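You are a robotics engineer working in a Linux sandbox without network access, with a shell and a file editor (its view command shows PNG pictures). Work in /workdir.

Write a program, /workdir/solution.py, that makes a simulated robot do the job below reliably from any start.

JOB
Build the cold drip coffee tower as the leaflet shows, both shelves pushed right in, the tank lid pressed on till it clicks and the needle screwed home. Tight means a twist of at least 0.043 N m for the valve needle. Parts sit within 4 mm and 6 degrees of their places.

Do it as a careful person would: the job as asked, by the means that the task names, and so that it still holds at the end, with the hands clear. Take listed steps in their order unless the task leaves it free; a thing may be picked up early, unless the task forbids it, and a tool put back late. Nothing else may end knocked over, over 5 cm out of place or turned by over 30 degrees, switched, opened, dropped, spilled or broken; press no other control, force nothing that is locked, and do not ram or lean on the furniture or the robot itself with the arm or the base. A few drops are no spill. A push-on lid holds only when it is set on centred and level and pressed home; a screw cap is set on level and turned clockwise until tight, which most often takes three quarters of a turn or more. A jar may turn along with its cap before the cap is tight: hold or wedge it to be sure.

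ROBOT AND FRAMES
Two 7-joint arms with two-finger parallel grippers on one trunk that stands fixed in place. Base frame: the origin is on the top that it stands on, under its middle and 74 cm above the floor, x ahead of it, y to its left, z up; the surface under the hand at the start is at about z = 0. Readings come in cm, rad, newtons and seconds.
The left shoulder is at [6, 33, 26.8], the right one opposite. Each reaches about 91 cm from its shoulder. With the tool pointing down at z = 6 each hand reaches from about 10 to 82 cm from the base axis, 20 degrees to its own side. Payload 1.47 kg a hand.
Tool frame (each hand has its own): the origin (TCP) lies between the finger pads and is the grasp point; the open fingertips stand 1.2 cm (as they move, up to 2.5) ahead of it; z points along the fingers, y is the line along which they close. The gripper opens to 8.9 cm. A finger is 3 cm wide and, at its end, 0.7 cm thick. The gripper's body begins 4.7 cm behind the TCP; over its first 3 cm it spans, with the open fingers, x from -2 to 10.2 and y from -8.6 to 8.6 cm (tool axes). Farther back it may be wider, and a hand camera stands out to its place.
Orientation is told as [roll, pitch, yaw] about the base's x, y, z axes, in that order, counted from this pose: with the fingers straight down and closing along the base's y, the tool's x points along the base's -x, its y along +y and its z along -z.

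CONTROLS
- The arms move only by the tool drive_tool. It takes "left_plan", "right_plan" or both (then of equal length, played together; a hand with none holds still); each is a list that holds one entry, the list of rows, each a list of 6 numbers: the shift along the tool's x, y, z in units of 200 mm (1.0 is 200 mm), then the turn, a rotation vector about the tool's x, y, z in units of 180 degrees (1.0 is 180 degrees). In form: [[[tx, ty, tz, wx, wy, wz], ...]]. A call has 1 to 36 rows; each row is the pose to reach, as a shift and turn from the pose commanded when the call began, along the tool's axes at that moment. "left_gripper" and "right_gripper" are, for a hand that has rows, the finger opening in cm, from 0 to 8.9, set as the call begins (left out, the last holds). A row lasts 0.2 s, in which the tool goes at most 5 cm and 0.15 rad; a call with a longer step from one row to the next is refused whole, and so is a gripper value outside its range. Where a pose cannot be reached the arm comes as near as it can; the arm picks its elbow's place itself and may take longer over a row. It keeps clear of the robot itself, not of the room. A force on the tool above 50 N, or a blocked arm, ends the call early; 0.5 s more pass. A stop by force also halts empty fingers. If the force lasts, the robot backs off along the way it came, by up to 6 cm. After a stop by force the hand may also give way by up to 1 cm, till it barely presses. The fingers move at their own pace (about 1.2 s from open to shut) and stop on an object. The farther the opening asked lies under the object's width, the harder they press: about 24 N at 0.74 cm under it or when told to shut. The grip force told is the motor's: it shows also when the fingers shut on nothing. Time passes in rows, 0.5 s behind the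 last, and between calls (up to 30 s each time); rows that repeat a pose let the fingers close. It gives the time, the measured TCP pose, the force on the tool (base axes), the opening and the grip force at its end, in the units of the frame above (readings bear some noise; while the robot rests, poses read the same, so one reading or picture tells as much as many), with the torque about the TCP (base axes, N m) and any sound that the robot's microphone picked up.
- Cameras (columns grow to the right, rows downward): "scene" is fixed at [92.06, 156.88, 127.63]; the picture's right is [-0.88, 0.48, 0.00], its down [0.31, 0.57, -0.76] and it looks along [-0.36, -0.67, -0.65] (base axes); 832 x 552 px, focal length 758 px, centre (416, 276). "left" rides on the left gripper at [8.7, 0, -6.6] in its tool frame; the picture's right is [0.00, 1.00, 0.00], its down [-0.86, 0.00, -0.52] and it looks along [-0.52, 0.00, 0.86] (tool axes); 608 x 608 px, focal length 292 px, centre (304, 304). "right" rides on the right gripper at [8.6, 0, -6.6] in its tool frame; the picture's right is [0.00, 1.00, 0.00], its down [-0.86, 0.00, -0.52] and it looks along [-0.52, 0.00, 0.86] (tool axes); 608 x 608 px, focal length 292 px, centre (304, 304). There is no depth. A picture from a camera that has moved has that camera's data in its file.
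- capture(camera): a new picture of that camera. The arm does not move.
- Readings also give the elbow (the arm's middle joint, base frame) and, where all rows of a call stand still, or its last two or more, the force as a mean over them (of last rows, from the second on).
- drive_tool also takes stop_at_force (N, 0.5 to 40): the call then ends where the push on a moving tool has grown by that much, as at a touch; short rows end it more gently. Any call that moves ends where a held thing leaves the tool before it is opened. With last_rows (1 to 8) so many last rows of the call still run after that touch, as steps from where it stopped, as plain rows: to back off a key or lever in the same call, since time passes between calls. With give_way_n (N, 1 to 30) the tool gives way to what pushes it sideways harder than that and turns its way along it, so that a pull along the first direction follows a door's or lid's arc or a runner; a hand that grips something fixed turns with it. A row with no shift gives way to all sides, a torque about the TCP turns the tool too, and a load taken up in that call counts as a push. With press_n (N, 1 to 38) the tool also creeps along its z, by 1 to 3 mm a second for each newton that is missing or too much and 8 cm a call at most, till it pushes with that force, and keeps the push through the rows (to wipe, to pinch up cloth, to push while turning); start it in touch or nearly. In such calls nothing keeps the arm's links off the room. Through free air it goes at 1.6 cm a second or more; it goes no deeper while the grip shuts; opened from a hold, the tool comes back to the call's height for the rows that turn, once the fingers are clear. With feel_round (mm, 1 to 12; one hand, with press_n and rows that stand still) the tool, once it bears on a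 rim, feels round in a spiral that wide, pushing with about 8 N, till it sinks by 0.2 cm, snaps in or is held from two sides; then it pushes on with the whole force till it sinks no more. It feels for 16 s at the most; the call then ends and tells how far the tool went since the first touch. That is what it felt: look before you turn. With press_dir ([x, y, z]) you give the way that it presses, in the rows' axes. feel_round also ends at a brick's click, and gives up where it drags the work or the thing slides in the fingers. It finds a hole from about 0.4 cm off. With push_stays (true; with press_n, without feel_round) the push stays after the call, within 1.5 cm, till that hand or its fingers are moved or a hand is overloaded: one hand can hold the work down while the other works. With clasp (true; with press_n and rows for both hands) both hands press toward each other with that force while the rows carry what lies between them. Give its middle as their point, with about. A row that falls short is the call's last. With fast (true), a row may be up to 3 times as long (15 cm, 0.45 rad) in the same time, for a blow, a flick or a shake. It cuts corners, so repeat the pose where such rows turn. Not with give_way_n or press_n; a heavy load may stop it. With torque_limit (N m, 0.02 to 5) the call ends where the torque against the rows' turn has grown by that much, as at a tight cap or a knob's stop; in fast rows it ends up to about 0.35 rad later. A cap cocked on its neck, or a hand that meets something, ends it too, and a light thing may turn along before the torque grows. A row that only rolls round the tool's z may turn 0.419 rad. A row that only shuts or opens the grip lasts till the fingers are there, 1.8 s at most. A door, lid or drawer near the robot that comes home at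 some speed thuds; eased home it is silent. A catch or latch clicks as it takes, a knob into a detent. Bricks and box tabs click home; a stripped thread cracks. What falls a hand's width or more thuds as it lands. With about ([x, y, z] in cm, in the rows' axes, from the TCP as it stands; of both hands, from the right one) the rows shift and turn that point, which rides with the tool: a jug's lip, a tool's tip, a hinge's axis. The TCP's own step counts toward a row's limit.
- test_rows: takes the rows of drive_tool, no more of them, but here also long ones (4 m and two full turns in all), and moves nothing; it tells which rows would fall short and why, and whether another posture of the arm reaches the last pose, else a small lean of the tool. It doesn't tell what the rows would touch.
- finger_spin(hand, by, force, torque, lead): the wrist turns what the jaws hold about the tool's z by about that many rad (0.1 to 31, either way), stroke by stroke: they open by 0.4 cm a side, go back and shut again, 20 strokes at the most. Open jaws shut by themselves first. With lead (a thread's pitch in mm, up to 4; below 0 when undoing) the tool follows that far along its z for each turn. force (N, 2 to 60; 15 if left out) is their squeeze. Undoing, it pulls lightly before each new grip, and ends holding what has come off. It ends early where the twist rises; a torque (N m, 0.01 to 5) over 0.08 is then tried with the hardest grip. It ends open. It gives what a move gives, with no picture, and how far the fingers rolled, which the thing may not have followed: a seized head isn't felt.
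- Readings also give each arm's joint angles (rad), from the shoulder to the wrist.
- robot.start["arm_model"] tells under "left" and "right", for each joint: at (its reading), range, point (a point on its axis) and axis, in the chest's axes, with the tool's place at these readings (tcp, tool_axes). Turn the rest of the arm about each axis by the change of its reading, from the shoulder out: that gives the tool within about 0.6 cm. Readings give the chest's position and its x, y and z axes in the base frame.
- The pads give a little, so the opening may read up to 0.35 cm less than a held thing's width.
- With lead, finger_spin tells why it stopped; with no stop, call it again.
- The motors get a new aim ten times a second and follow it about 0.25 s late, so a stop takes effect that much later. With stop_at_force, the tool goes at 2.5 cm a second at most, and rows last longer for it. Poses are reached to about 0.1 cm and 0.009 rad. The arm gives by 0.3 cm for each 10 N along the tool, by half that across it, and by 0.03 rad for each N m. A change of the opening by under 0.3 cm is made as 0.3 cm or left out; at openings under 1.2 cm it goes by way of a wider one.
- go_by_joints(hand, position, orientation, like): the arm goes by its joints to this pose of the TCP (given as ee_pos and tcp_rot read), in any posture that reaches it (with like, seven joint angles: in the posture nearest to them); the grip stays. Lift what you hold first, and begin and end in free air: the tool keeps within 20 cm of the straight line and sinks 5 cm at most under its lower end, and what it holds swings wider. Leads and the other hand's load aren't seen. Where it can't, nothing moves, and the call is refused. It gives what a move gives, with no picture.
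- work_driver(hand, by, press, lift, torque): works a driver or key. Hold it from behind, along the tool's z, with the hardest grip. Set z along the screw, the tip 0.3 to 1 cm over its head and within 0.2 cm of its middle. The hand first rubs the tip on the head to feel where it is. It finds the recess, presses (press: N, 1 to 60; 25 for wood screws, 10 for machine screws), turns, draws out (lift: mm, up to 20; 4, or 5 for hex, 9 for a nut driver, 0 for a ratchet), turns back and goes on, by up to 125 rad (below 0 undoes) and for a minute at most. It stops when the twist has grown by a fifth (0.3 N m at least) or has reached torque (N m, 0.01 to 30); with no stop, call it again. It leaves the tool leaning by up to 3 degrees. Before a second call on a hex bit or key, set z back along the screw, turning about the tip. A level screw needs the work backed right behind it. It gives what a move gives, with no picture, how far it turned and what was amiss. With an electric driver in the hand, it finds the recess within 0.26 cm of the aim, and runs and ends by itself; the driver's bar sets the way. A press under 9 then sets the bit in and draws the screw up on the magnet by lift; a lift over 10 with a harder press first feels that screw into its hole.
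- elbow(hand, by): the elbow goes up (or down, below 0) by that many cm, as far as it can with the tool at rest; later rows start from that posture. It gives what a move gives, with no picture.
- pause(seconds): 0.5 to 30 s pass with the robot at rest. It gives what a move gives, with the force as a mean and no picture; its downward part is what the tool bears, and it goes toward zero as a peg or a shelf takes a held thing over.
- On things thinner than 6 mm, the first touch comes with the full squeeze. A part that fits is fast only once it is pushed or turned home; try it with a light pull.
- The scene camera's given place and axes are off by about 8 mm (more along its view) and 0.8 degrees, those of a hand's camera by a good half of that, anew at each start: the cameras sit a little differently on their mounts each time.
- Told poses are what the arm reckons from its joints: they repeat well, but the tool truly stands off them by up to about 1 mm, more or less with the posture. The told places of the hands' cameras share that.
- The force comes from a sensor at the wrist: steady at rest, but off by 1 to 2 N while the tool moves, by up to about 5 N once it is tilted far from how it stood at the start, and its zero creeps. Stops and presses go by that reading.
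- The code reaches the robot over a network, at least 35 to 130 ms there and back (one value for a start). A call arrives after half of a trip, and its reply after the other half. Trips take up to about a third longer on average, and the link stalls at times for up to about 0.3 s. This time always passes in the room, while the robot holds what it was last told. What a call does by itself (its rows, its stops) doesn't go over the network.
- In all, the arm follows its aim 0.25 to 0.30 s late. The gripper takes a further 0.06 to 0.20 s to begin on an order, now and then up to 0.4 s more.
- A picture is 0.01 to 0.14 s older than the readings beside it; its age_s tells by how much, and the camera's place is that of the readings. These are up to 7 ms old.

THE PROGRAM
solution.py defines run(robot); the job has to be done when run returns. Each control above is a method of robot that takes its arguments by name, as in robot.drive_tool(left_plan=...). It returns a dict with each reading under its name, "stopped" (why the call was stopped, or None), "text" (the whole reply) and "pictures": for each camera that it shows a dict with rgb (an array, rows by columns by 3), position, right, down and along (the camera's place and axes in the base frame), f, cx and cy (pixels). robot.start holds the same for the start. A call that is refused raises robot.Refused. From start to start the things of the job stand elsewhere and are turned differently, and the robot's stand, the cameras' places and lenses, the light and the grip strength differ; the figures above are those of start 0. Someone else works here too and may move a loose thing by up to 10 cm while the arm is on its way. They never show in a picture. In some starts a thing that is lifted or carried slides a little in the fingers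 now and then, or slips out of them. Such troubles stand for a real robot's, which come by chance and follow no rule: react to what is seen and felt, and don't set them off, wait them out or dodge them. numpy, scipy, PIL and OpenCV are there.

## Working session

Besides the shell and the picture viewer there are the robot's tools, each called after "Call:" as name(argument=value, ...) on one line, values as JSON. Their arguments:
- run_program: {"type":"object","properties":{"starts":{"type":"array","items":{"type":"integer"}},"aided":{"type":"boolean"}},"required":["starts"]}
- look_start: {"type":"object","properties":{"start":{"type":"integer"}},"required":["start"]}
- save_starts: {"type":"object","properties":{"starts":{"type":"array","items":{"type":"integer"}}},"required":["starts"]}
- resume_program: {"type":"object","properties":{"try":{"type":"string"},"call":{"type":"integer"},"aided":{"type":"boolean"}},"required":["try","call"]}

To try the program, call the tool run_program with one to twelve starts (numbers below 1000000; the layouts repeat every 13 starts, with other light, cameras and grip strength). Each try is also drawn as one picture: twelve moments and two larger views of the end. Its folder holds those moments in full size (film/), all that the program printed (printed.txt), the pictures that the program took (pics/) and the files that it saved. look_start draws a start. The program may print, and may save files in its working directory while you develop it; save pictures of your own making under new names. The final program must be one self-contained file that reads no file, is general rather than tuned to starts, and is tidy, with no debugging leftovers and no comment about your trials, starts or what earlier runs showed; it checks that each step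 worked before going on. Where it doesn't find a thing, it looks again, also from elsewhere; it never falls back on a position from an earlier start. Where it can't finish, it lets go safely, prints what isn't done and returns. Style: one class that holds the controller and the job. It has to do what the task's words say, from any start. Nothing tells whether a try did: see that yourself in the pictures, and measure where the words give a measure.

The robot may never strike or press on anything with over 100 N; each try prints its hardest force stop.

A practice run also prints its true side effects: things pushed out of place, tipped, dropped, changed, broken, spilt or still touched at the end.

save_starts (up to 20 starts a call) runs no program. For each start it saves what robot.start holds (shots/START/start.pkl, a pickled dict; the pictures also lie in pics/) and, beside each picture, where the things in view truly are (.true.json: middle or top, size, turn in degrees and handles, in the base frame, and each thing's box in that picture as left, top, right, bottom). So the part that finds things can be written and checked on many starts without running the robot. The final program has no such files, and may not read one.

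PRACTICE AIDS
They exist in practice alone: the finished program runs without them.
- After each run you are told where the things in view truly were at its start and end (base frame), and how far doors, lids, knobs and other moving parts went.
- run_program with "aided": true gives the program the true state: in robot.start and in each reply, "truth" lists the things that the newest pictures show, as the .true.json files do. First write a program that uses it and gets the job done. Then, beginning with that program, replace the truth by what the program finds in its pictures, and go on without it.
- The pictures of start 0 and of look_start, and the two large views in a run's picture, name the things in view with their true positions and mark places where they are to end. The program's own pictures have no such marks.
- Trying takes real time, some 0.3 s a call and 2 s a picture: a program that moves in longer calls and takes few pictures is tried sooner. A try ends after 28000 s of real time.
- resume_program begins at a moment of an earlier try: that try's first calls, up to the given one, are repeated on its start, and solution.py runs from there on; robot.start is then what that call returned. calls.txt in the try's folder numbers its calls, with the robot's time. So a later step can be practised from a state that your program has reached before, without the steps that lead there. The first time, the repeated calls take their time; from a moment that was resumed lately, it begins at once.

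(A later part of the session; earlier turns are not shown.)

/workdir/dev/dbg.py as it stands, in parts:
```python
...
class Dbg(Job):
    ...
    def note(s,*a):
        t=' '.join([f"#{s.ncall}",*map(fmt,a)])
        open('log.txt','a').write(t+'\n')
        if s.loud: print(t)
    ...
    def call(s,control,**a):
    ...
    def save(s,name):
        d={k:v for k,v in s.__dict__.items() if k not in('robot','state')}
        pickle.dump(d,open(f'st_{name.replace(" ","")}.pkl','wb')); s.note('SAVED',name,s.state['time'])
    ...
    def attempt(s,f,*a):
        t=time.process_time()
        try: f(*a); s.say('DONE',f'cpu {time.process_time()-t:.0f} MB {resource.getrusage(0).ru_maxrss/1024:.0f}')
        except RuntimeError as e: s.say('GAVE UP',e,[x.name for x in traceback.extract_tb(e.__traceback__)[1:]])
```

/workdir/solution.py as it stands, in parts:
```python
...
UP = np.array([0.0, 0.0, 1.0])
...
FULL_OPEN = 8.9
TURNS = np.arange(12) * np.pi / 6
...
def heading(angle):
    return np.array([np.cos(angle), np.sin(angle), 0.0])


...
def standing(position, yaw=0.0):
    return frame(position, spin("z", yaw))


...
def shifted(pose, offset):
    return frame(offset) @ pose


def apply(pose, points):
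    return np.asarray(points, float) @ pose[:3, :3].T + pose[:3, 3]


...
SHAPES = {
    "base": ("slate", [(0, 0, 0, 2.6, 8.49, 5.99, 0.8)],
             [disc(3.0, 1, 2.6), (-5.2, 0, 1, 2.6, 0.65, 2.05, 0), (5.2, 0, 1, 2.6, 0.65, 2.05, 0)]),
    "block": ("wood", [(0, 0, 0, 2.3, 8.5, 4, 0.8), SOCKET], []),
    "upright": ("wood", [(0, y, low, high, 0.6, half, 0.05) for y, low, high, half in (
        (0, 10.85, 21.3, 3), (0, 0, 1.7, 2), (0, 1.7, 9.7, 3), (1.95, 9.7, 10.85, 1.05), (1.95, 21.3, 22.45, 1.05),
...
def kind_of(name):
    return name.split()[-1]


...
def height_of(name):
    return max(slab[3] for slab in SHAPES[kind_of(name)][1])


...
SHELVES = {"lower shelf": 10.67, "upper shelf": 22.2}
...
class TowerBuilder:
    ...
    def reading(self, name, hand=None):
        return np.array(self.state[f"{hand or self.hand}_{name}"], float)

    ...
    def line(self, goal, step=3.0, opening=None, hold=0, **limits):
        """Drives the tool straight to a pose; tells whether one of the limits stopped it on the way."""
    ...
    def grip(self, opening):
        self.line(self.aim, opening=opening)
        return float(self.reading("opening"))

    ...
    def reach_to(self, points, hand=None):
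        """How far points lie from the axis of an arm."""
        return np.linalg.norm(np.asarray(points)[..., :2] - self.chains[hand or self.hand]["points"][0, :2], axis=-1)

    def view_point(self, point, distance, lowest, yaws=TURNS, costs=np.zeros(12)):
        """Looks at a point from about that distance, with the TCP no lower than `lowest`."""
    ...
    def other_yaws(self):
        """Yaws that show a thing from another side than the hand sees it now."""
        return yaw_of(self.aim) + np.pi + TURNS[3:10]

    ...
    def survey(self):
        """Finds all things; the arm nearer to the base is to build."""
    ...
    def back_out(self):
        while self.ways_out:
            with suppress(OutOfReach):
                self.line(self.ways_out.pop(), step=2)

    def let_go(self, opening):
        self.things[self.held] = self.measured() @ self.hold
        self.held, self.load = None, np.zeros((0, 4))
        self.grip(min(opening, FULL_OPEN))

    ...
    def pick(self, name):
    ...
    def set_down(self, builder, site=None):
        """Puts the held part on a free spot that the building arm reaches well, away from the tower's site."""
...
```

Call:
run_program(starts=[157,158,159,160,161,162])

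```text
start 157: the program ran to its end; ended at 1084 s after 645 calls; force stops 0; side effects: none; picture: runs/078_start157/film.png
truly, at the start (base frame, cm): slate base middle [24.9, 31.5, 1.3], turned 25.0 degrees; slotted upright middle [21.5, -4.2, 12.8], turned 94.0 degrees; slotted shelf middle [37.5, 10.2, 0.5], turned 79.0 degrees; slotted upright middle [21.1, 1.3, 12.8], turned 94.0 degrees; slotted shelf middle [39.8, -12.3, 0.5], turned 145.0 degrees; coffee carafe middle [42.0, 47.2, 3.6], turned -91.0 degrees; funnel ring middle [54.2, 8.1, 0.9], turned -158.0 degrees; rubber collar middle [53.0, 56.1, 0.9], turned 90.0 degrees; brew glass middle [25.2, 47.5, 3.1], turned 45.0 degrees; coffee basket middle [50.2, 23.9, 2.0], turned -178.0 degrees; shower plate middle [50.5, 65.0, 1.2], turned -103.0 degrees; drip nozzle middle [47.2, 39.7, 1.2], turned -88.0 degrees; water tank middle [27.9, 69.9, 3.6], turned 172.0 degrees; tank lid middle [39.4, 64.2, 0.8], turned -151.0 degrees; valve needle middle [23.9, 17.3, 0.8], turned 4.0 degrees; parts block middle [21.1, 1.3, 2.3], turned 94.0 degrees
truly, at the end (base frame, cm): slate base middle [36.9, 30.3, 1.3], turned 24.0 degrees; slotted upright middle [32.1, 28.2, 13.2], turned 24.0 degrees; slotted shelf middle [37.5, 28.9, 11.1], turned 24.0 degrees; slotted upright middle [41.6, 32.5, 13.2], turned 24.0 degrees; slotted shelf middle [37.5, 28.9, 22.7], turned 24.0 degrees; coffee carafe middle [36.9, 30.4, 4.4], turned -126.0 degrees; funnel ring middle [36.9, 30.4, 8.2], turned -134.0 degrees; rubber collar middle [36.8, 30.4, 11.7], turned -2.0 degrees; brew glass middle [36.8, 30.4, 14.0], turned -51.0 degrees; coffee basket middle [36.8, 30.4, 16.1], turned 56.0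 degrees; shower plate middle [36.7, 30.4, 18.7], turned -168.0 degrees; drip nozzle middle [36.9, 30.4, 23.2], turned -95.0 degrees; water tank middle [36.9, 30.5, 26.8], turned 8.0 degrees; tank lid middle [36.9, 30.5, 30.6], turned -137.0 degrees; valve needle middle [36.9, 30.5, 28.7], turned -160.0 degrees; leaflet middle [9.1, 66.0, 13.3], turned 90.0 degrees
The tower is built.

start 158: the program ran to its end; ended at 1040 s after 604 calls; force stops 0; side effects: none; picture: runs/078_start158/film.png
truly, at the start (base frame, cm): slate base middle [30.6, 20.1, 1.3], turned 2.0 degrees; slotted upright middle [29.4, -2.9, 12.8], turned 110.0 degrees; slotted shelf middle [49.6, 17.3, 0.5], turned 8.0 degrees; slotted upright middle [27.6, 2.3, 12.8], turned 110.0 degrees; slotted shelf middle [51.3, -6.6, 0.5], turned 118.0 degrees; coffee carafe middle [39.0, 75.4, 3.6], turned 79.0 degrees; funnel ring middle [39.4, 47.5, 0.9], turned 169.0 degrees; rubber collar middle [51.3, 42.2, 0.9], turned 56.0 degrees; brew glass middle [47.1, 30.2, 3.1], turned 164.0 degrees; coffee basket middle [26.7, 33.0, 2.0], turned -71.0 degrees; shower plate middle [41.1, 39.5, 1.2], turned -30.0 degrees; drip nozzle middle [55.6, 30.1, 1.2], turned -18.0 degrees; water tank middle [30.2, 58.6, 3.6], turned 75.0 degrees; tank lid middle [52.7, 65.9, 0.8], turned -63.0 degrees; valve needle middle [36.5, 30.6, 0.8], turned 2.0 degrees; parts block middle [27.6, 2.3, 2.3], turned 110.0 degrees
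truly, at the end (base frame, cm): slate base middle [30.6, 20.1, 1.3], turned 2.0 degrees; slotted upright middle [25.4, 20.0, 13.2], turned 2.0 degrees; slotted shelf middle [30.6, 18.4, 11.1], turned 1.0 degrees; slotted upright middle [35.8, 20.3, 13.2], turned 2.0 degrees; slotted shelf middle [30.7, 18.5, 22.7], turned 2.0 degrees; rubber collar middle [30.5, 20.0, 11.7], turned 148.0 degrees; coffee basket middle [30.5, 20.0, 16.1], turned -40.0 degrees; drip nozzle middle [30.7, 20.2, 23.2], turned -137.0 degrees; water tank middle [30.6, 20.2, 26.8], turned -122.0 degrees; tank lid middle [30.6, 20.2, 30.7], turned 9.0 degrees; valve needle middle [30.6, 20.2, 28.8], turned 171.0 degrees; leaflet middle [11.0, 64.6, 13.3], turned 84.0 degrees
The tower is built.

start 159: the program ran to its end; ended at 277 s after 172 calls; force stops 0; side effects: none; picture: runs/078_start159/film.png
truly, at the start (base frame, cm): slate base middle [24.1, 24.6, 1.3], turned 40.0 degrees; slotted upright middle [19.3, -3.9, 12.8], turned 69.0 degrees; slotted shelf middle [48.3, 13.9, 0.5], turned 8.0 degrees; slotted upright middle [21.3, 1.2, 12.8], turned 69.0 degrees; slotted shelf middle [35.2, -16.5, 0.5], turned 163.0 degrees; coffee carafe middle [30.4, 43.7, 3.6], turned -33.0 degrees; funnel ring middle [46.8, 40.3, 0.9], turned 170.0 degrees; rubber collar middle [40.2, 56.0, 0.9], turned -9.0 degrees; brew glass middle [53.5, 51.8, 3.1], turned -137.0 degrees; coffee basket middle [25.1, 54.2, 2.0], turned -32.0 degrees; shower plate middle [42.5, 23.9, 1.2], turned 1.0 degrees; drip nozzle middle [40.3, 64.4, 1.2], turned -174.0 degrees; water tank middle [27.5, 65.5, 3.6], turned -89.0 degrees; tank lid middle [54.9, 64.6, 0.8], turned -177.0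 degrees; valve needle middle [20.4, 41.7, 0.8], turned 144.0 degrees; leaflet middle [3.9, 64.3, 13.3], turned 83.0 degrees
truly, at the end (base frame, cm): slate base middle [24.1, 24.6, 1.3], turned 40.0 degrees; slotted upright middle [19.3, -3.9, 12.8], turned 69.0 degrees; slotted shelf middle [48.3, 13.9, 0.5], turned 8.0 degrees; slotted upright middle [21.3, 1.2, 12.8], turned 69.0 degrees; slotted shelf middle [35.2, -16.5, 0.5], turned 163.0 degrees; coffee carafe middle [30.4, 43.7, 3.6], turned -33.0 degrees; funnel ring middle [46.8, 40.3, 0.9], turned 170.0 degrees; rubber collar middle [40.2, 56.0, 0.9], turned -9.0 degrees; brew glass middle [53.5, 51.8, 3.1], turned -137.0 degrees; coffee basket middle [25.1, 54.2, 2.0], turned -32.0 degrees; shower plate middle [43.1, 14.4, 2.2], turned 21.0 degrees; drip nozzle middle [40.3, 64.4, 1.2], turned -174.0 degrees; water tank middle [27.5, 65.5, 3.6], turned -89.0 degrees; tank lid middle [54.9, 64.6, 0.8], turned -177.0 degrees; valve needle middle [20.4, 41.7, 0.8], turned 144.0 degrees; leaflet middle [3.9, 64.3, 13.3], turned 83.0 degrees
base: it slipped out of the fingers
base: the plate is nowhere to be seen
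base: the plate is nowhere to be seen
Not finished: the work on the base failed. Parts not in place: carafe, ring, first upright, second upright, lower shelf, collar, glass, basket, plate, upper shelf, nozzle, tank, lid, needle.

start 160: the program ran to its end; ended at 1109 s after 632 calls; force stops 0; side effects: none; picture: runs/078_start160/film.png
truly, at the start (base frame, cm): slate base middle [36.2, 22.2, 1.3], turned -105.0 degrees; slotted upright middle [20.9, -0.3, 12.8], turned 29.0 degrees; slotted shelf middle [46.8, -0.9, 0.5], turned 128.0 degrees; slotted upright middle [25.7, 2.4, 12.8], turned 29.0 degrees; slotted shelf middle [11.7, -18.4, 0.5], turned -84.0 degrees; coffee carafe middle [65.1, 24.2, 3.6], turned 122.0 degrees; funnel ring middle [60.4, 30.9, 0.9], turned 132.0 degrees; rubber collar middle [60.0, 16.5, 0.9], turned 101.0 degrees; brew glass middle [48.7, 37.1, 3.1], turned -32.0 degrees; coffee basket middle [51.5, 28.0, 2.0], turned 41.0 degrees; shower plate middle [55.1, 6.1, 1.2], turned -46.0 degrees; drip nozzle middle [72.7, 40.1, 1.2], turned -119.0 degrees; water tank middle [57.4, 42.7, 3.6], turned 177.0 degrees; tank lid middle [75.8, 29.8, 0.8], turned 19.0 degrees; valve needle middle [32.8, -11.1, 0.8], turned -137.0 degrees; parts block middle [25.7, 2.4, 2.3], turned 29.0 degrees
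truly, at the end (base frame, cm): slate base middle [36.2, 22.2, 1.3], turned -105.0 degrees; slotted upright middle [34.8, 17.1, 13.2], turned 75.0 degrees; slotted shelf middle [37.7, 21.8, 11.1], turned 75.0 degrees; slotted upright middle [37.5, 27.2, 13.2], turned 75.0 degrees; slotted shelf middle [37.7, 21.7, 22.7], turned 75.0 degrees; coffee carafe middle [36.2, 22.3, 4.4], turned 107.0 degrees; funnel ring middle [36.3, 22.3, 8.2], turned 87.0 degrees; rubber collar middle [36.2, 22.2, 11.7], turned 178.0 degrees; brew glass middle [36.2, 22.1, 14.0], turned -47.0 degrees; coffee basket middle [36.2, 22.1, 16.1], turned 56.0 degrees; shower plate middle [36.2, 22.1, 18.7], turned -31.0 degrees; drip nozzle middle [36.1, 22.1, 23.2], turned 166.0 degrees; water tank middle [36.0, 22.1, 26.8], turned -18.0 degrees; tank lid middle [36.0, 22.1, 30.6], turned -176.0 degrees; valve needle middle [36.0, 22.1, 28.7], turned 154.0 degrees; leaflet middle [38.9, 64.6, 13.3], turned 34.0 degrees
upper shelf: it needs another grip
needle: no free posture reaches there
needle: no free posture reaches there
The tower is built.

start 161: the program ran to its end; ended at 986 s after 572 calls; force stops 0; side effects: none; picture: runs/078_start161/film.png
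truly, at the start (base frame, cm): slate base middle [37.0, 19.4, 1.3], turned 48.0 degrees; slotted upright middle [8.2, 7.1, 12.8], turned 15.0 degrees; slotted shelf middle [42.5, 0.4, 0.5], turned 120.0 degrees; slotted upright middle [13.5, 8.5, 12.8], turned 15.0 degrees; slotted shelf middle [25.7, -11.2, 0.5], turned -133.0 degrees; coffee carafe middle [51.1, 35.5, 3.6], turned 137.0 degrees; funnel ring middle [48.4, 12.4, 0.9], turned -51.0 degrees; rubber collar middle [22.4, 27.2, 0.9], turned 14.0 degrees; brew glass middle [60.2, 14.7, 3.1], turned 30.0 degrees; coffee basket middle [61.1, 27.8, 2.0], turned -34.0 degrees; shower plate middle [71.8, 24.5, 1.2], turned -67.0 degrees; drip nozzle middle [52.2, 24.6, 1.2], turned -46.0 degrees; water tank middle [55.7, 49.6, 3.6], turned -139.0 degrees; tank lid middle [73.6, 36.6, 0.8], turned 77.0 degrees; valve needle middle [16.6, -5.2, 0.8], turned 116.0 degrees; parts block middle [13.5, 8.5, 2.3], turned 15.0 degrees
truly, at the end (base frame, cm): slate base middle [37.0, 19.4, 1.3], turned 48.0 degrees; slotted upright middle [33.5, 15.6, 13.2], turned 48.0 degrees; slotted shelf middle [38.1, 18.4, 11.1], turned 48.0 degrees; slotted upright middle [40.4, 23.3, 13.2], turned 48.0 degrees; slotted shelf middle [38.1, 18.4, 22.7], turned 48.0 degrees; coffee carafe middle [36.9, 19.5, 4.4], turned 125.0 degrees; funnel ring middle [36.9, 19.5, 8.2], turned -63.0 degrees; rubber collar middle [36.9, 19.4, 11.7], turned 31.0 degrees; brew glass middle [36.9, 19.4, 14.0], turned 168.0 degrees; coffee basket middle [36.9, 19.4, 16.1], turned -45.0 degrees; shower plate middle [36.9, 19.3, 18.7], turned -78.0 degrees; drip nozzle middle [37.0, 19.4, 23.2], turned -59.0 degrees; water tank middle [36.9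, 19.4, 26.8], turned 8.0 degrees; tank lid middle [36.9, 19.4, 30.6], turned -137.0 degrees; valve needle middle [36.9, 19.4, 28.7], turned 140.0 degrees; leaflet middle [43.2, 63.6, 13.3], turned 43.0 degrees
The tower is built.

start 162: the program ran to its end; ended at 1348 s after 772 calls; force stops 0; side effects: none; picture: runs/078_start162/film.png
truly, at the start (base frame, cm): slate base middle [22.2, -23.7, 1.3], turned -84.0 degrees; slotted upright middle [28.3, 10.7, 12.8], turned -61.0 degrees; slotted shelf middle [4.4, -18.2, 0.5], turned -86.0 degrees; slotted upright middle [31.0, 5.9, 12.8], turned -61.0 degrees; slotted shelf middle [11.3, 19.2, 0.5], turned -149.0 degrees; coffee carafe middle [4.1, -58.2, 3.6], turned 19.0 degrees; funnel ring middle [38.8, -24.6, 0.9], turned 72.0 degrees; rubber collar middle [18.8, -39.2, 0.9], turned 96.0 degrees; brew glass middle [33.8, -58.9, 3.1], turned 10.0 degrees; coffee basket middle [37.0, -44.0, 2.0], turned 46.0 degrees; shower plate middle [0.0, -46.4, 1.2], turned -73.0 degrees; drip nozzle middle [16.5, -48.1, 1.2], turned 74.0 degrees; water tank middle [21.5, -63.1, 3.6], turned 31.0 degrees; tank lid middle [18.7, -73.5, 0.8], turned 151.0 degrees; valve needle middle [16.1, 4.0, 0.8], turned -83.0 degrees; parts block middle [31.0, 5.9, 2.3], turned -61.0 degrees
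truly, at the end (base frame, cm): slate base middle [28.2, -14.5, 1.3], turned -84.0 degrees; slotted upright middle [28.7, -19.7, 13.2], turned 95.0 degrees; slotted shelf middle [29.8, -14.3, 22.7], turned 95.0 degrees; slotted upright middle [27.7, -9.3, 13.2], turned 96.0 degrees; slotted shelf middle [29.7, -14.3, 11.1], turned 96.0 degrees; coffee carafe middle [28.2, -14.5, 4.4], turned 145.0 degrees; funnel ring middle [28.2, -14.4, 8.2], turned 108.0 degrees; rubber collar middle [28.1, -14.5, 11.7], turned 44.0 degrees; brew glass middle [28.1, -14.5, 14.0], turned -74.0 degrees; coffee basket middle [28.2, -14.5, 16.1], turned 112.0 degrees; shower plate middle [28.1, -14.5, 18.7], turned -127.0 degrees; drip nozzle middle [28.1, -14.5, 23.2], turned 110.0 degrees; water tank middle [28.1, -14.4, 26.8], turned -33.0 degrees; tank lid middle [28.1, -14.5, 30.7], turned 26.0 degrees; valve needle middle [28.1, -14.5, 28.8], turned 62.0 degrees; leaflet middle [56.4, -40.7, 13.3], turned -95.0 degrees
lower shelf: it needs another grip
collar: it needs another grip
The tower is built.
```

View /workdir/runs/078_start159/film.png

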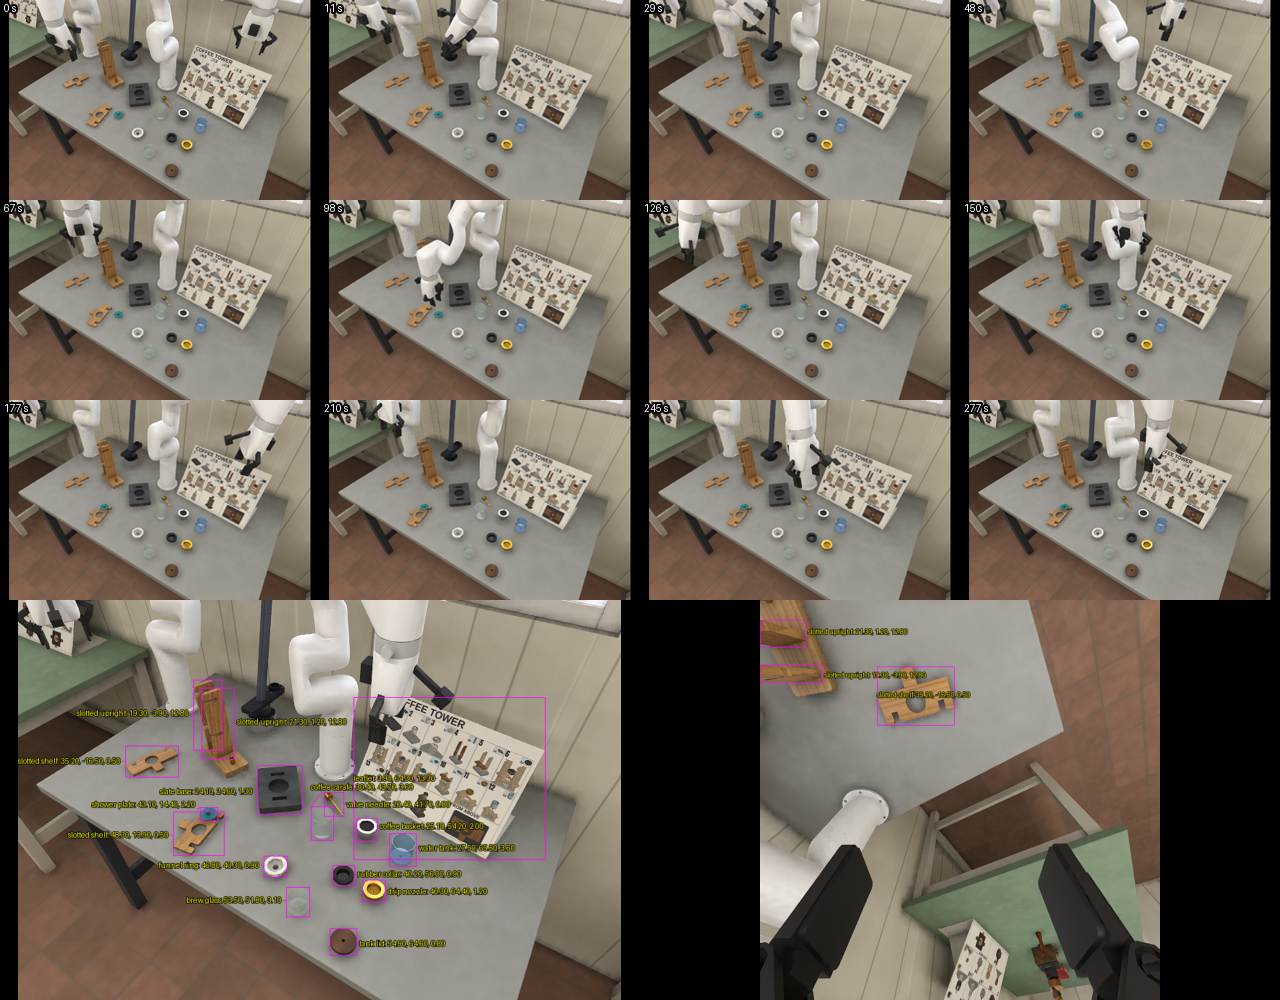

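```bash
cd /workdir; sed -n 60,125p runs/078_start159/calls.txt | cut -c1-170; ls runs/078_start159/pics | head -100 | tr '\n' ' '
```

```text
60 106.5 s drive_tool
61 107.9 s drive_tool
62 109.5 s go_by_joints
63 111.5 s drive_tool
64 113.0 s go_by_joints
65 113.2 s capture
66 115.4 s go_by_joints
67 117.1 s go_by_joints
68 117.2 s capture
69 119.4 s go_by_joints
70 119.5 s capture
71 121.1 s go_by_joints
72 121.2 s capture
73 124.4 s go_by_joints
74 126.3 s go_by_joints
75 126.4 s capture
76 128.8 s go_by_joints
77 130.4 s go_by_joints
78 130.5 s capture
79 134.1 s go_by_joints
80 136.4 s go_by_joints
81 137.5 s go_by_joints
82 137.6 s capture
83 139.8 s go_by_joints
84 142.4 s go_by_joints
85 142.5 s capture
86 144.7 s go_by_joints
87 146.2 s go_by_joints
88 147.5 s go_by_joints
89 148.9 s go_by_joints
90 150.3 s go_by_joints
91 150.3 s capture
92 152.5 s go_by_joints
93 153.8 s go_by_joints
94 153.9 s capture
95 155.7 s go_by_joints
96 157.2 s go_by_joints
97 158.7 s go_by_joints
98 158.8 s capture
99 162.5 s go_by_joints
100 164.4 s go_by_joints
101 167.3 s go_by_joints
102 167.4 s capture
103 169.3 s go_by_joints
104 171.8 s go_by_joints
105 173.5 s go_by_joints
106 175.7 s go_by_joints
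107 177.2 s go_by_joints
108 177.2 s capture
109 180.7 s go_by_joints
110 182.7 s go_by_joints
111 184.7 s go_by_joints
112 186.7 s go_by_joints
113 186.7 s capture
114 187.7 s drive_tool
115 189.3 s go_by_joints
116 190.9 s go_by_joints
117 192.5 s go_by_joints
118 194.8 s go_by_joints
119 196.3 s go_by_joints
120 196.4 s capture
121 199.3 s go_by_joints
122 201.1 s go_by_joints
123 201.2 s capture
124 203.1 s go_by_joints
125 203.2 s capture
000_left.json 000_left.png 000_right.json 000_right.png 000_scene.json 000_scene.png 001_scene.json 001_scene.png 011_left.json 011_left.png 016_right.json 016_right.png 025_left.json 025_left.png 029_left.json 029_left.png 037_left.json 037_left.png 040_left.json 040_left.png 047_left.json 047_left.png 050_left.json 050_left.png 053_left.json 053_left.png 062_left.json 062_left.png 069_left.json 069_left.png 072_left.json 072_left.png 081_left.json 081_left.png 084_left.json 084_left.png 087_left.json 087_left.png 089_left.json 089_left.png 093_left.json 093_left.png 096_left.json 096_left.png 101_left.json 101_left.png 105_left.json 105_left.png 112_left.json 112_left.png 115_left.json 115_left.png 120_left.json 120_left.png 125_left.json 125_left.png 132_left.json 132_left.png 138_left.json 138_left.png 145_left.json 145_left.png 149_left.json 149_left.png 151_left.json 151_left.png 154_left.json 154_left.png 158_left.json 158_left.png 161_left.json 161_left.png 166_left.json 166_left.png 169_left.json 169_left.png 176_left.json 176_left.png 179_left.json 179_left.png 185_left.json 185_left.png 189_left.json 189_left.png 196_left.json 196_left.png 202_left.json 202_left.png 
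```

```bash
cd /workdir; cat dev/drop.py; cat dev/rec.py; cat dev/surv.py; cat dev/ov.py | head -30; sed -n 48,62p runs/078_start159/calls.txt; cat runs/078_start159/pics/081_left.json | head -c 900
```

```text
import sys
sys.path.insert(0,'/workdir/dev')
from dbg import *
def run(robot):
    s=Dbg(robot); s.attempt(go,s)
def go(s):
    views=s.survey(); s.save('surveyed'); rng=np.random.default_rng(int(abs(s.things['base'][0,3])*1000))
    for name in ['tank','glass','basket','carafe','plate','nozzle','collar','lid','ring','needle','first upright']:
        try:
            home=s.things[name]; s.pick(name); h=rng.uniform(3,26)
            spots=s.table_spots(s.things['base'][:3,3],3.); d=distance_to(s.obstacles(),spots+UP); ok=(s.reach_to(spots)>25)&(s.reach_to(spots)<60)&(np.linalg.norm(spots,axis=1)>20)&(s.reach_to(spots,HANDS[s.hand=='left'])>20)
            inner=-(spots[:,:2]@s.table[:,:2].T+s.table[:,2]).max(1)
            spot=spots[np.argmax(np.minimum(d,inner+6)*ok)]
            rest=home.copy(); rest[:2,3]=0
            s.go([[standing(spot+h*UP,y)@rest@np.linalg.inv(s.hold)] for y in TURNS],FULL_OPEN,least=1)
            w=float(s.reading('opening')); s.held=None; s.load=np.zeros((0,4))
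            s.line(shifted(s.aim,3*heading(rng.uniform(0,6.3))+UP),step=1.,opening=min(8.9,w+3))
            s.call('pause',seconds=2); s.grip(8.9)
            for yaws,dist in ((TURNS[:6],30),(TURNS[6:],40)): s.view_point(spot,dist,28 if name in UPRIGHTS else 21,yaws)
            t=[t for t in s.state['truth'] if t['name'].split()[-1]==kind_of(name)]; t=min(t,key=lambda t:np.linalg.norm(t['centre'][:2]-spot[:2])) if t else None
            s.note('DROP',name,f'h{h:.0f}',t and (np.round(t['centre'][:2]-spot[:2],1).tolist(),t['centre'][2],'tilt',t['tilt'],'yaw',t['yaw']))
            if t:
                s.things[name]=standing((*t['centre'][:2],0))
                if name in UPRIGHTS: s.things.pop(name)
        except RuntimeError as e:
            s.note('ERR',name,e); s.back_out()
            if s.held: s.let_go(8.9)
"""recognise on saved hunts"""
import sys,os; os.environ['OMP_NUM_THREADS']='1'; sys.path.insert(0,'/workdir/dev')
from fallen import *
import time
from multiprocessing import Pool
C=pickle.load(open('/workdir/dev/cases.pkl','rb'))
kinds=sys.argv[1].split(',')
C=[c for c in C if kind_of(c[1]) in kinds and round(c[3]['tilt']) in (0,78,90,180,143)]
def one(c):
    run,name,calls,t=c
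    cv2.setNumThreads(1)
    s=None; vs=[]; ps=[load(run,k) for k in calls]
    for p in ps: s,v=setup(p,s); vs.append(v)
    s.things.pop(name,None); s.held=None
    cen=np.array(t['centre'])
    if cen[2]>4.5: return None
    ok=[s.sample(v,'sight',cen+np.array([[2,0,0],[-2,0,0],[0,2,0],[0,-2,0.]])).min()==np.inf for v in vs]
    if not ok[-1]: return None
    t0=time.process_time()
    m,pose=s.recognise(vs,name,cen*[1,1,0]+(2,1,0)) if len(sys.argv)<3 else s.recognise(vs[-1:],name)
    if pose is None: return f"{run[:3]}_{run[9:]} {calls[-1]} {name} t{t['tilt']} NONE",None
    tilt=np.degrees(np.arccos(np.clip(pose[2,2],-1,1))); err=np.linalg.norm(middle_of(name,pose)[:2]-cen[:2])
    bad=abs(tilt-t['tilt'])>5 or err>0.5
    return f"{run[:3]}_{run[9:]} {calls[-1]} {name} t{t['tilt']}->{tilt:.0f} m{m:.2f} e{err:.1f} {sum(ok)}v {time.process_time()-t0:.0f}s"+' BAD'*int(bad),crop(s,vs[-1],ps[-1],[(name,pose)],170) if t['tilt'] else None
if __name__=='__main__':
    with Pool(2) as P: R_=[r for r in P.map(one,C,1) if r]
    print(' | '.join(r[0] for r in R_ if 'BAD' in r[0] or 'NONE' in r[0])); print(sum('BAD' in r[0] or 'NONE' in r[0] for r in R_),'bad of',len(R_))
    ims=[r[1] for r in R_ if r[1] is not None]
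    if ims: sheet(ims,8)
"""offline check of the survey's searches on saved runs"""
import sys,os; os.environ['OMP_NUM_THREADS']='1'; sys.path.insert(0,'/workdir/dev')
from ov import *
import re
from fake import LAY
def survey_views(run):
    d=f'/workdir/runs/{run}'; log=open(d+'/log.txt').read()
    n=int(re.search(r'#(\d+) search lower shelf',log).group(1))
    ps=[load(run,f[-7:-4]) for f in sorted(glob.glob(d+'/v*.pkl')) if int(f[-7:-4])<=n]
    s=Job(R()); vs=[]
    for p in ps:
        s,v=setup(p,s); v['rgb']=p['rgb']; v['truth']=p['truth']; vs.append(v)
    s.things={k:ps[-1]['things'][k] for k in ['base'] if k in ps[-1]['things']}
    return s,vs
def true_of(vs):
    out={}
    for v in vs:
        for t in v['truth'] or []:
            L=out.setdefault(t['name'].split()[-1],[])
            if not any(np.linalg.norm(np.subtract(t['centre'][:2],u['centre'][:2]))<1 for u in L): L.append(t)
    return out
RUNS=[os.path.basename(os.path.dirname(f)) for f in sorted(glob.glob('/workdir/runs/*/log.txt')) if 'search lower shelf' in open(f).read()[:3000] and int(os.path.basename(os.path.dirname(f))[:3])>=36]
if __name__=='__main__':
    print(RUNS)
    s,vs=survey_views(RUNS[-1]); T=true_of(vs)
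    for k,L in T.items(): print(k,{a:b for a,b in L[0].items() if a not in('box','name')})
"""ov.py run call[:name,name[:zoom]] ... -> /tmp/a.png ; overlays of the program's own belief"""
import sys,glob; sys.path.insert(0,'/workdir/dev')
from offline import *
from job import *
def load(run,call):
    d=sorted(glob.glob(f'/workdir/runs/{int(run):03d}_*'))[0] if '_' not in str(run) else glob.glob(f'/workdir/runs/*{run}')[0]
    p=pickle.load(open(f'{d}/v{int(call):03d}.pkl','rb'))
    if p['rgb'].ndim<3: p['rgb']=cv2.imdecode(p['rgb'],1)
    p['run']=d
    return p
@lru_cache(None)
def tints_of(d):
    s=Job(R()); st=int(d.split('start')[1])%13; s.robot.start=pickle.load(open(f'/workdir/shots/{st}/start.pkl','rb'))
    for f in sorted(glob.glob(d+'/v*.pkl'))[:2]:
        p=load(d.split('/')[-1],f[-7:-4]); del p['run']; setup(p,s)
    return s.table_tints
class R:
    class Refused(Exception): pass
    def __init__(r): r.start=pickle.load(open('/workdir/shots/0/start.pkl','rb'))
    def capture(r,camera):
        p=r.p; T=p['tool']
        return {'pictures':{camera:p},camera+'_ee_pos':T[:3,3],camera+'_tcp_rot':Rotation.from_matrix(T[:3,:3]@TOOL_DOWN).as_euler('xyz'),camera+'_opening':p['opening'],camera+'_joint angles':p['q']}
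def setup(p,s=None):
    s=s or Job(R()); s.robot.p=p
    if p['hand'] not in s.table_tints and 'run' in p: s.table_tints.update(tints_of(p['run']))
    pass; s.hand=p['hand']; s.things=dict(p['things']); s.held=p['held']; s.hold=p['hold']; s.mounts[s.hand]=p['mount']
    return s,s.look()
def crop(s,v,p,items,size=500,pad=14,dots=True):
    pts=[s.project(v,apply(T,s.visible_edges(v,n,T)[:,:3])) for n,T in items]
    allp=np.vstack(pts+[np.zeros((0,2))])
48 74.4 s go_by_joints
49 75.7 s go_by_joints
50 75.8 s capture
51 91.6 s drive_tool
52 93.4 s go_by_joints
53 95.7 s go_by_joints
54 98.0 s go_by_joints
55 98.1 s capture
56 100.1 s drive_tool
57 102.7 s drive_tool
58 102.8 s capture
59 104.4 s drive_tool
60 106.5 s drive_tool
61 107.9 s drive_tool
62 109.5 s go_by_joints
{"position": [42.38, 1.48, 38.26], "right": [-0.8655, -0.5009, 0.0001], "down": [-0.4713, 0.8144, 0.3385], "along": [-0.1696, 0.293, -0.941], "f": 292.2, "cx": 304.0, "cy": 304.0, "age_s": 0.028}
```

```bash
cd /workdir; cat > dev/perch.py <<'E'
import sys
sys.path.insert(0,'/workdir/dev')
from dbg import *
class P(Dbg):
    blind=False
    def locate(s,name,least=0.42): return True if s.blind else Dbg.locate(s,name,least)
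    def is_gripping(s,name): return s.reading('opening')>0.8 if s.blind else Dbg.is_gripping(s,name)
def run(robot):
    s=P(robot); s.attempt(go,s)
def go(s):
    views=s.survey(); s.save('surveyed'); rng=np.random.default_rng(int(abs(s.things['base'][0,3])*1000))
    shelf=min(SHELVES,key=lambda n:abs(s.reach_to(s.things[n][:3,3])-40))
    for name in rng.permutation(['tank','glass','basket','carafe','plate','nozzle','collar','lid','ring','needle']).tolist():
        try:
            s.blind=False
            on=shelf if rng.random()<.55 else 'base'
            _,_,_,top,hx,hy,_=SHAPES[kind_of(on)][1][0]
            spot=apply(s.things[on],(rng.uniform(-1,1)*(hx+1),rng.uniform(-1,1)*(hy+1),0))
            home=s.things[name]; s.pick(name); h=rng.uniform(5,12)
            rest=home.copy(); rest[:2,3]=0
            s.go([[standing(spot+(top+h)*UP,y)@rest@np.linalg.inv(s.hold)] for y in TURNS],FULL_OPEN,least=1)
            w=float(s.reading('opening')); s.held=None; s.load=np.zeros((0,4))
            s.line(shifted(s.aim,1*heading(rng.uniform(0,6.3))+UP),step=1.,opening=min(8.9,w+3))
            s.call('pause',seconds=2); s.grip(8.9)
            close=26+height_of(name); calls=[]
            s.view_point(spot,close+10,.7*(close+10)); calls.append(s.ncall); tr=list(s.state['truth'])
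            s.view_point(spot,close,.7*close,s.other_yaws()); calls.append(s.ncall); tr+=list(s.state['truth'])
            t=[t for t in tr if t['name'].split()[-1]==kind_of(name)]; t=t[-1] if t else None
            s.note('DROP',name,'on',on,calls,f'h{h:.0f}',t and (apply(np.linalg.inv(s.things[on]),t['centre']).round(1).tolist(),'foot',round(t['centre'][2]-height_of(name)/2,1),'tilt',t['tilt']))
            if t:
                s.things[name]=standing((*t['centre'][:2],max(0,t['centre'][2]-height_of(name)/2)),np.radians(t['yaw']))
                if name=='needle' or 50<t['tilt']<130: s.things[name]=standing((*t['centre'][:2],0)); continue
                s.blind=True; s.pick(name); s.set_down(s.hand)
        except RuntimeError as e:
            s.note('ERR',name,e); s.back_out()
            if s.held: s.let_go(8.9)
E
cp dev/perch.py solution.py
```

```text
(no output)
```

Call:
run_program(starts=[158,159,160,161], aided=true)

```text
start 158: the program ran to its end; ended at 732 s after 438 calls; force stops 0; side effects: tower tank broken; picture: runs/079_start158/film.png
truly, at the start (base frame, cm): slate base middle [30.6, 20.1, 1.3], turned 2.0 degrees; slotted upright middle [29.4, -2.9, 12.8], turned 110.0 degrees; slotted shelf middle [49.6, 17.3, 0.5], turned 8.0 degrees; slotted upright middle [27.6, 2.3, 12.8], turned 110.0 degrees; slotted shelf middle [51.3, -6.6, 0.5], turned 118.0 degrees; coffee carafe middle [39.0, 75.4, 3.6], turned 79.0 degrees; funnel ring middle [39.4, 47.5, 0.9], turned 169.0 degrees; rubber collar middle [51.3, 42.2, 0.9], turned 56.0 degrees; brew glass middle [47.1, 30.2, 3.1], turned 164.0 degrees; coffee basket middle [26.7, 33.0, 2.0], turned -71.0 degrees; shower plate middle [41.1, 39.5, 1.2],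 turned -30.0 degrees; drip nozzle middle [55.6, 30.1, 1.2], turned -18.0 degrees; water tank middle [30.2, 58.6, 3.6], turned 75.0 degrees; tank lid middle [52.7, 65.9, 0.8], turned -63.0 degrees; valve needle middle [36.5, 30.6, 0.8], turned 2.0 degrees; parts block middle [27.6, 2.3, 2.3], turned 110.0 degrees
truly, at the end (base frame, cm): 
#70 !! drive_tool heard: thud
#125 !! drive_tool heard: thud
#157 !! drive_tool heard: thud
#315 !! drive_tool heard: thud
#363 !! pause heard: crash
#436 DONE cpu 101 MB 354

start 159: the program ran to its end; ended at 719 s after 470 calls; force stops 0; side effects: none; picture: runs/079_start159/film.png
truly, at the start (base frame, cm): slate base middle [24.1, 24.6, 1.3], turned 40.0 degrees; slotted upright middle [19.3, -3.9, 12.8], turned 69.0 degrees; slotted shelf middle [48.3, 13.9, 0.5], turned 8.0 degrees; slotted upright middle [21.3, 1.2, 12.8], turned 69.0 degrees; slotted shelf middle [35.2, -16.5, 0.5], turned 163.0 degrees; coffee carafe middle [30.4, 43.7, 3.6], turned -33.0 degrees; funnel ring middle [46.8, 40.3, 0.9], turned 170.0 degrees; rubber collar middle [40.2, 56.0, 0.9], turned -9.0 degrees; brew glass middle [53.5, 51.8, 3.1], turned -137.0 degrees; coffee basket middle [25.1, 54.2, 2.0], turned -32.0 degrees; shower plate middle [42.5, 23.9, 1.2], turned 1.0 degrees; drip nozzle middle [40.3, 64.4, 1.2], turned -174.0 degrees; water tank middle [27.5, 65.5, 3.6], turned -89.0 degrees; tank lid middle [54.9, 64.6, 0.8], turned -177.0 degrees; valve needle middle [20.4, 41.7, 0.8], turned 144.0 degrees; leaflet middle [3.9, 64.3, 13.3], turned 83.0 degrees
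truly, at the end (base frame, cm): slate base middle [24.1, 24.6, 1.3], turned 40.0 degrees; slotted upright middle [19.3, -3.9, 12.8], turned 69.0 degrees; slotted shelf middle [48.3, 14.1, 0.5], turned 10.0 degrees; slotted upright middle [21.3, 1.2, 12.8], turned 69.0 degrees; slotted shelf middle [35.2, -16.5, 0.5], turned 163.0 degrees; coffee carafe middle [20.4, 36.6, 2.9], turned 130.0 degrees; funnel ring middle [45.4, 30.8, 0.9], turned -56.0 degrees; rubber collar middle [27.5, 18.2, 2.5], turned 57.0 degrees; brew glass middle [41.5, 0.2, 5.4], turned -60.0 degrees; coffee basket middle [51.9, 42.4, 2.0], turned -77.0 degrees; shower plate middle [41.4, 0.4, 1.2], turned 111.0 degrees; drip nozzle middle [38.0, 52.7, 1.2], turned 0.0 degrees; water tank middle [48.7, 17.5, 3.8], turned -112.0 degrees; tank lid middle [52.0, 56.2, 0.8], turned 180.0 degrees; valve needle middle [18.5, 43.3, 0.8], turned -61.0 degrees; parts block middle [21.3, 1.2, 2.3], turned 69.0 degrees
#82 !! drive_tool heard: thud
#119 LOST plate [41.48 0.10 3.95 y119.9 t0.1]
#120 CALL drive_tool it slipped out of the fingers
#198 !! drive_tool heard: thud
#266 !! drive_tool heard: thud
#329 !! drive_tool heard: thud
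#395 !! drive_tool heard: thud
#470 DONE cpu 66 MB 406

start 160: the program ran to its end; ended at 673 s after 390 calls; force stops 0; side effects: tower brewer was dropped, not set down; tower tank was dropped, not set down; tower needle was dropped, not set down; picture: runs/079_start160/film.png
truly, at the start (base frame, cm): slate base middle [36.2, 22.2, 1.3], turned -105.0 degrees; slotted upright middle [20.9, -0.3, 12.8], turned 29.0 degrees; slotted shelf middle [46.8, -0.9, 0.5], turned 128.0 degrees; slotted upright middle [25.7, 2.4, 12.8], turned 29.0 degrees; slotted shelf middle [11.7, -18.4, 0.5], turned -84.0 degrees; coffee carafe middle [65.1, 24.2, 3.6], turned 122.0 degrees; funnel ring middle [60.4, 30.9, 0.9], turned 132.0 degrees; rubber collar middle [60.0, 16.5, 0.9], turned 101.0 degrees; brew glass middle [48.7, 37.1, 3.1], turned -32.0 degrees; coffee basket middle [51.5, 28.0, 2.0], turned 41.0 degrees; shower plate middle [55.1, 6.1, 1.2], turned -46.0 degrees; drip nozzle middle [72.7, 40.1, 1.2], turned -119.0 degrees; water tank middle [57.4, 42.7, 3.6], turned 177.0 degrees; tank lid middle [75.8, 29.8, 0.8], turned 19.0 degrees; valve needle middle [32.8, -11.1, 0.8], turned -137.0 degrees; parts block middle [25.7, 2.4, 2.3], turned 29.0 degrees
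truly, at the end (base frame, cm): slate base middle [36.2, 22.2, 1.3], turned -105.0 degrees; slotted upright middle [20.9, -0.3, 12.8], turned 29.0 degrees; slotted shelf middle [46.8, -0.9, 0.5], turned 128.0 degrees; slotted upright middle [25.7, 2.4, 12.8], turned 29.0 degrees; slotted shelf middle [11.7, -18.3, 0.5], turned -82.0 degrees; coffee carafe middle [64.5, 24.2, 3.6], turned 125.0 degrees; rubber collar middle [29.2, -12.8, 0.9], turned 2.0 degrees; brew glass middle [36.0, 22.2, 3.7], turned -76.0 degrees; coffee basket middle [53.1, 32.3, 2.0], turned -4.0 degrees; shower plate middle [56.6, 9.0, 1.2], turned 179.0 degrees; drip nozzle middle [55.0, 44.7, 1.2], turned -148.0 degrees; water tank middle [50.6, 12.6, 2.9], turned -133.0 degrees; tank lid middle [40.0, 43.3, 0.8], turned 6.0 degrees; valve needle middle [46.7, 45.8, 0.8], turned -42.0 degrees; leaflet middle [38.9, 64.6, 13.3], turned 34.0 degrees
#187 !! drive_tool heard: thud
#266 !! drive_tool heard: thud
#348 !! drive_tool heard: thud
#389 DONE cpu 83 MB 284

start 161: the program ran to its end; ended at 636 s after 399 calls; force stops 0; side effects: none; picture: runs/079_start161/film.png
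truly, at the start (base frame, cm): slate base middle [37.0, 19.4, 1.3], turned 48.0 degrees; slotted upright middle [8.2, 7.1, 12.8], turned 15.0 degrees; slotted shelf middle [42.5, 0.4, 0.5], turned 120.0 degrees; slotted upright middle [13.5, 8.5, 12.8], turned 15.0 degrees; slotted shelf middle [25.7, -11.2, 0.5], turned -133.0 degrees; coffee carafe middle [51.1, 35.5, 3.6], turned 137.0 degrees; funnel ring middle [48.4, 12.4, 0.9], turned -51.0 degrees; rubber collar middle [22.4, 27.2, 0.9], turned 14.0 degrees; brew glass middle [60.2, 14.7, 3.1], turned 30.0 degrees; coffee basket middle [61.1, 27.8, 2.0], turned -34.0 degrees; shower plate middle [71.8, 24.5, 1.2], turned -67.0 degrees; drip nozzle middle [52.2, 24.6, 1.2], turned -46.0 degrees; water tank middle [55.7, 49.6, 3.6], turned -139.0 degrees; tank lid middle [73.6, 36.6, 0.8], turned 77.0 degrees; valve needle middle [16.6, -5.2, 0.8], turned 116.0 degrees; parts block middle [13.5, 8.5, 2.3], turned 15.0 degrees
truly, at the end (base frame, cm): slate base middle [37.0, 19.4, 1.3], turned 48.0 degrees; slotted upright middle [8.2, 7.1, 12.8], turned 15.0 degrees; slotted shelf middle [43.0, 0.6, 0.5], turned 124.0 degrees; slotted upright middle [13.5, 8.5, 12.8], turned 15.0 degrees; slotted shelf middle [25.7, -11.2, 0.5], turned -133.0 degrees; coffee carafe middle [50.9, 33.4, 3.6], turned 120.0 degrees; funnel ring middle [61.4, 40.5, 0.9], turned 0.0 degrees; rubber collar middle [41.7, 8.9, 1.4], turned 60.0 degrees; brew glass middle [33.2, 7.0, 2.8], turned -106.0 degrees; coffee basket middle [61.2, 30.3, 2.0], turned 109.0 degrees; shower plate middle [40.4, 37.0, 1.2], turned 120.0 degrees; drip nozzle middle [57.9, 19.5, 1.2], turned -60.0 degrees; water tank middle [50.9, 47.4,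 3.6], turned -121.0 degrees; tank lid middle [37.0, -4.2, 0.8], turned 44.0 degrees; valve needle middle [44.2, -5.6, 1.3], turned -73.0 degrees; leaflet middle [43.2, 63.6, 13.3], turned 43.0 degrees
#97 !! drive_tool heard: thud
#200 !! drive_tool heard: thud
#345 !! drive_tool heard: thud
#399 DONE cpu 62 MB 284
```

```bash
cd /workdir; grep -h "DROP\|ERR" runs/079_*/log.txt | cut -c1-150
```

```text
#77 DROP plate on lower shelf [74, 77] h9 ([7.4, 4.8, 1.2], 'foot', 0.0, 'tilt', 180)
#132 DROP nozzle on lower shelf [129, 132] h9 ([-1.9, -0.1, 2.2], 'foot', 1.1, 'tilt', 0)
#167 DROP ring on base [162, 167] h11 ([10.6, 2.3, 2.1], 'foot', 1.2, 'tilt', 37)
#201 DROP lid on lower shelf [198, 201] h9 ([-5.7, 1.1, 1.8], 'foot', 1.0, 'tilt', 0)
#331 DROP basket on lower shelf [328, 331] h11 ([0.8, -0.5, 2.7], 'foot', 0.7, 'tilt', 58)
#349 DROP glass on lower shelf [346, 349] h7 ([10.3, -4.3, 2.8], 'foot', -0.2, 'tilt', 60)
#370 DROP tank on lower shelf [367, 370] h9 ([1453.0, -497.2, -6074.0], 'foot', -6077.6, 'tilt', 89)
#395 DROP needle on base [389, 395] h8 ([-1.9, -2.2, 2.9], 'foot', -1.4, 'tilt', 103)
#414 DROP collar on lower shelf [411, 414] h12 None
#436 DROP carafe on lower shelf [433, 436] h11 None
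#99 DROP plate on base [93, 99] h9 ([1.9, 3.9, 3.8], 'foot', 2.6, 'tilt', 0)
#120 ERR plate it slipped out of the fingers
#166 DROP ring on base [160, 166] h10 ([10.2, 6.1, 2.1], 'foot', 1.2, 'tilt', 38)
#216 DROP glass on base [210, 216] h11 ([-4.9, 2.7, 5.7], 'foot', 2.7, 'tilt', 0)
#284 DROP carafe on base [278, 284] h9 ([4.9, 11.6, 2.9], 'foot', -0.7, 'tilt', 90)
#304 DROP basket on lower shelf [301, 304] h8 ([6.9, -4.1, 2.5], 'foot', 0.5, 'tilt', 21)
#341 DROP collar on base [335, 341] h11 ([-1.4, -7.1, 2.5], 'foot', 1.6, 'tilt', 128)
#363 DROP lid on lower shelf [360, 363] h7 ([4.8, -0.8, 1.8], 'foot', 1.0, 'tilt', 0)
#377 ERR needle there is no room for the hand
#413 DROP nozzle on base [407, 413] h8 ([-6.3, 5.1, 3.8], 'foot', 2.6, 'tilt', 0)
#470 DROP tank on lower shelf [467, 470] h6 ([1.0, 2.0, 3.8], 'foot', 0.2, 'tilt', 90)
#69 DROP needle on base [63, 69] h12 ([-25.3, 4.0, 0.8], 'foot', -3.5, 'tilt', 82)
#112 DROP collar on base [106, 112] h7 ([-3.2, -19.0, 0.9], 'foot', 0.0, 'tilt', 0)
#167 DROP glass on base [162, 167] h9 ([0.0, -0.2, 3.7], 'foot', 0.7, 'tilt', 56)
#194 DROP ring on upper shelf [191, 194] h10 ([-7.1, 0.3, 1.9], 'foot', 1.0, 'tilt', 0)
#238 DROP lid on upper shelf [235, 238] h9 ([2.6, 3.9, 1.5], 'foot', 0.7, 'tilt', 19)
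#274 DROP basket on upper shelf [271, 274] h10 ([-3.8, 4.4, 2.6], 'foot', 0.6, 'tilt', 22)
#313 DROP plate on upper shelf [310, 313] h8 ([-0.2, 0.3, 1.9], 'foot', 0.7, 'tilt', 18)
#335 ERR carafe no free posture reaches there
#356 DROP tank on base [352, 356] h11 ([5.6, 16.4, 2.9], 'foot', -0.6, 'tilt', 90)
#377 DROP nozzle on base [374, 377] h11 ([-0.6, 4.2, 4.7], 'foot', 3.6, 'tilt', 43)
#86 DROP collar on base [81, 86] h6 ([7.1, 7.1, 2.2], 'foot', 1.3, 'tilt', 59)
#105 DROP ring on lower shelf [102, 105] h9 ([-1.8, -1.8, 1.9], 'foot', 1.0, 'tilt', 0)
#139 DROP tank on lower shelf [136, 139] h6 ([-6.0, -0.0, 4.6], 'foot', 1.0, 'tilt', 0)
#174 DROP basket on base [168, 174] h11 ([-0.0, -0.1, 3.9], 'foot', 1.9, 'tilt', 146)
#207 DROP plate on base [204, 207] h11 ([-14.3, -1.5, 1.2], 'foot', 0.0, 'tilt', 0)
#240 DROP needle on lower shelf [237, 240] h7 ([-6.6, 0.5, 1.3], 'foot', -3.0, 'tilt', 91)
#258 DROP glass on lower shelf [255, 258] h10 ([10.3, 3.0, 2.8], 'foot', -0.2, 'tilt', 58)
#279 DROP lid on lower shelf [276, 279] h8 ([-1.3, 5.4, 0.8], 'foot', 0.0, 'tilt', 0)
#333 ERR lid it could not be gripped
#354 DROP nozzle on base [349, 354] h11 ([3.8, 2.6, 3.8], 'foot', 2.6, 'tilt', 0)
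#386 DROP carafe on lower shelf [383, 386] h6 ([-1.3, -3.4, 4.6], 'foot', 1.0, 'tilt', 0)
```

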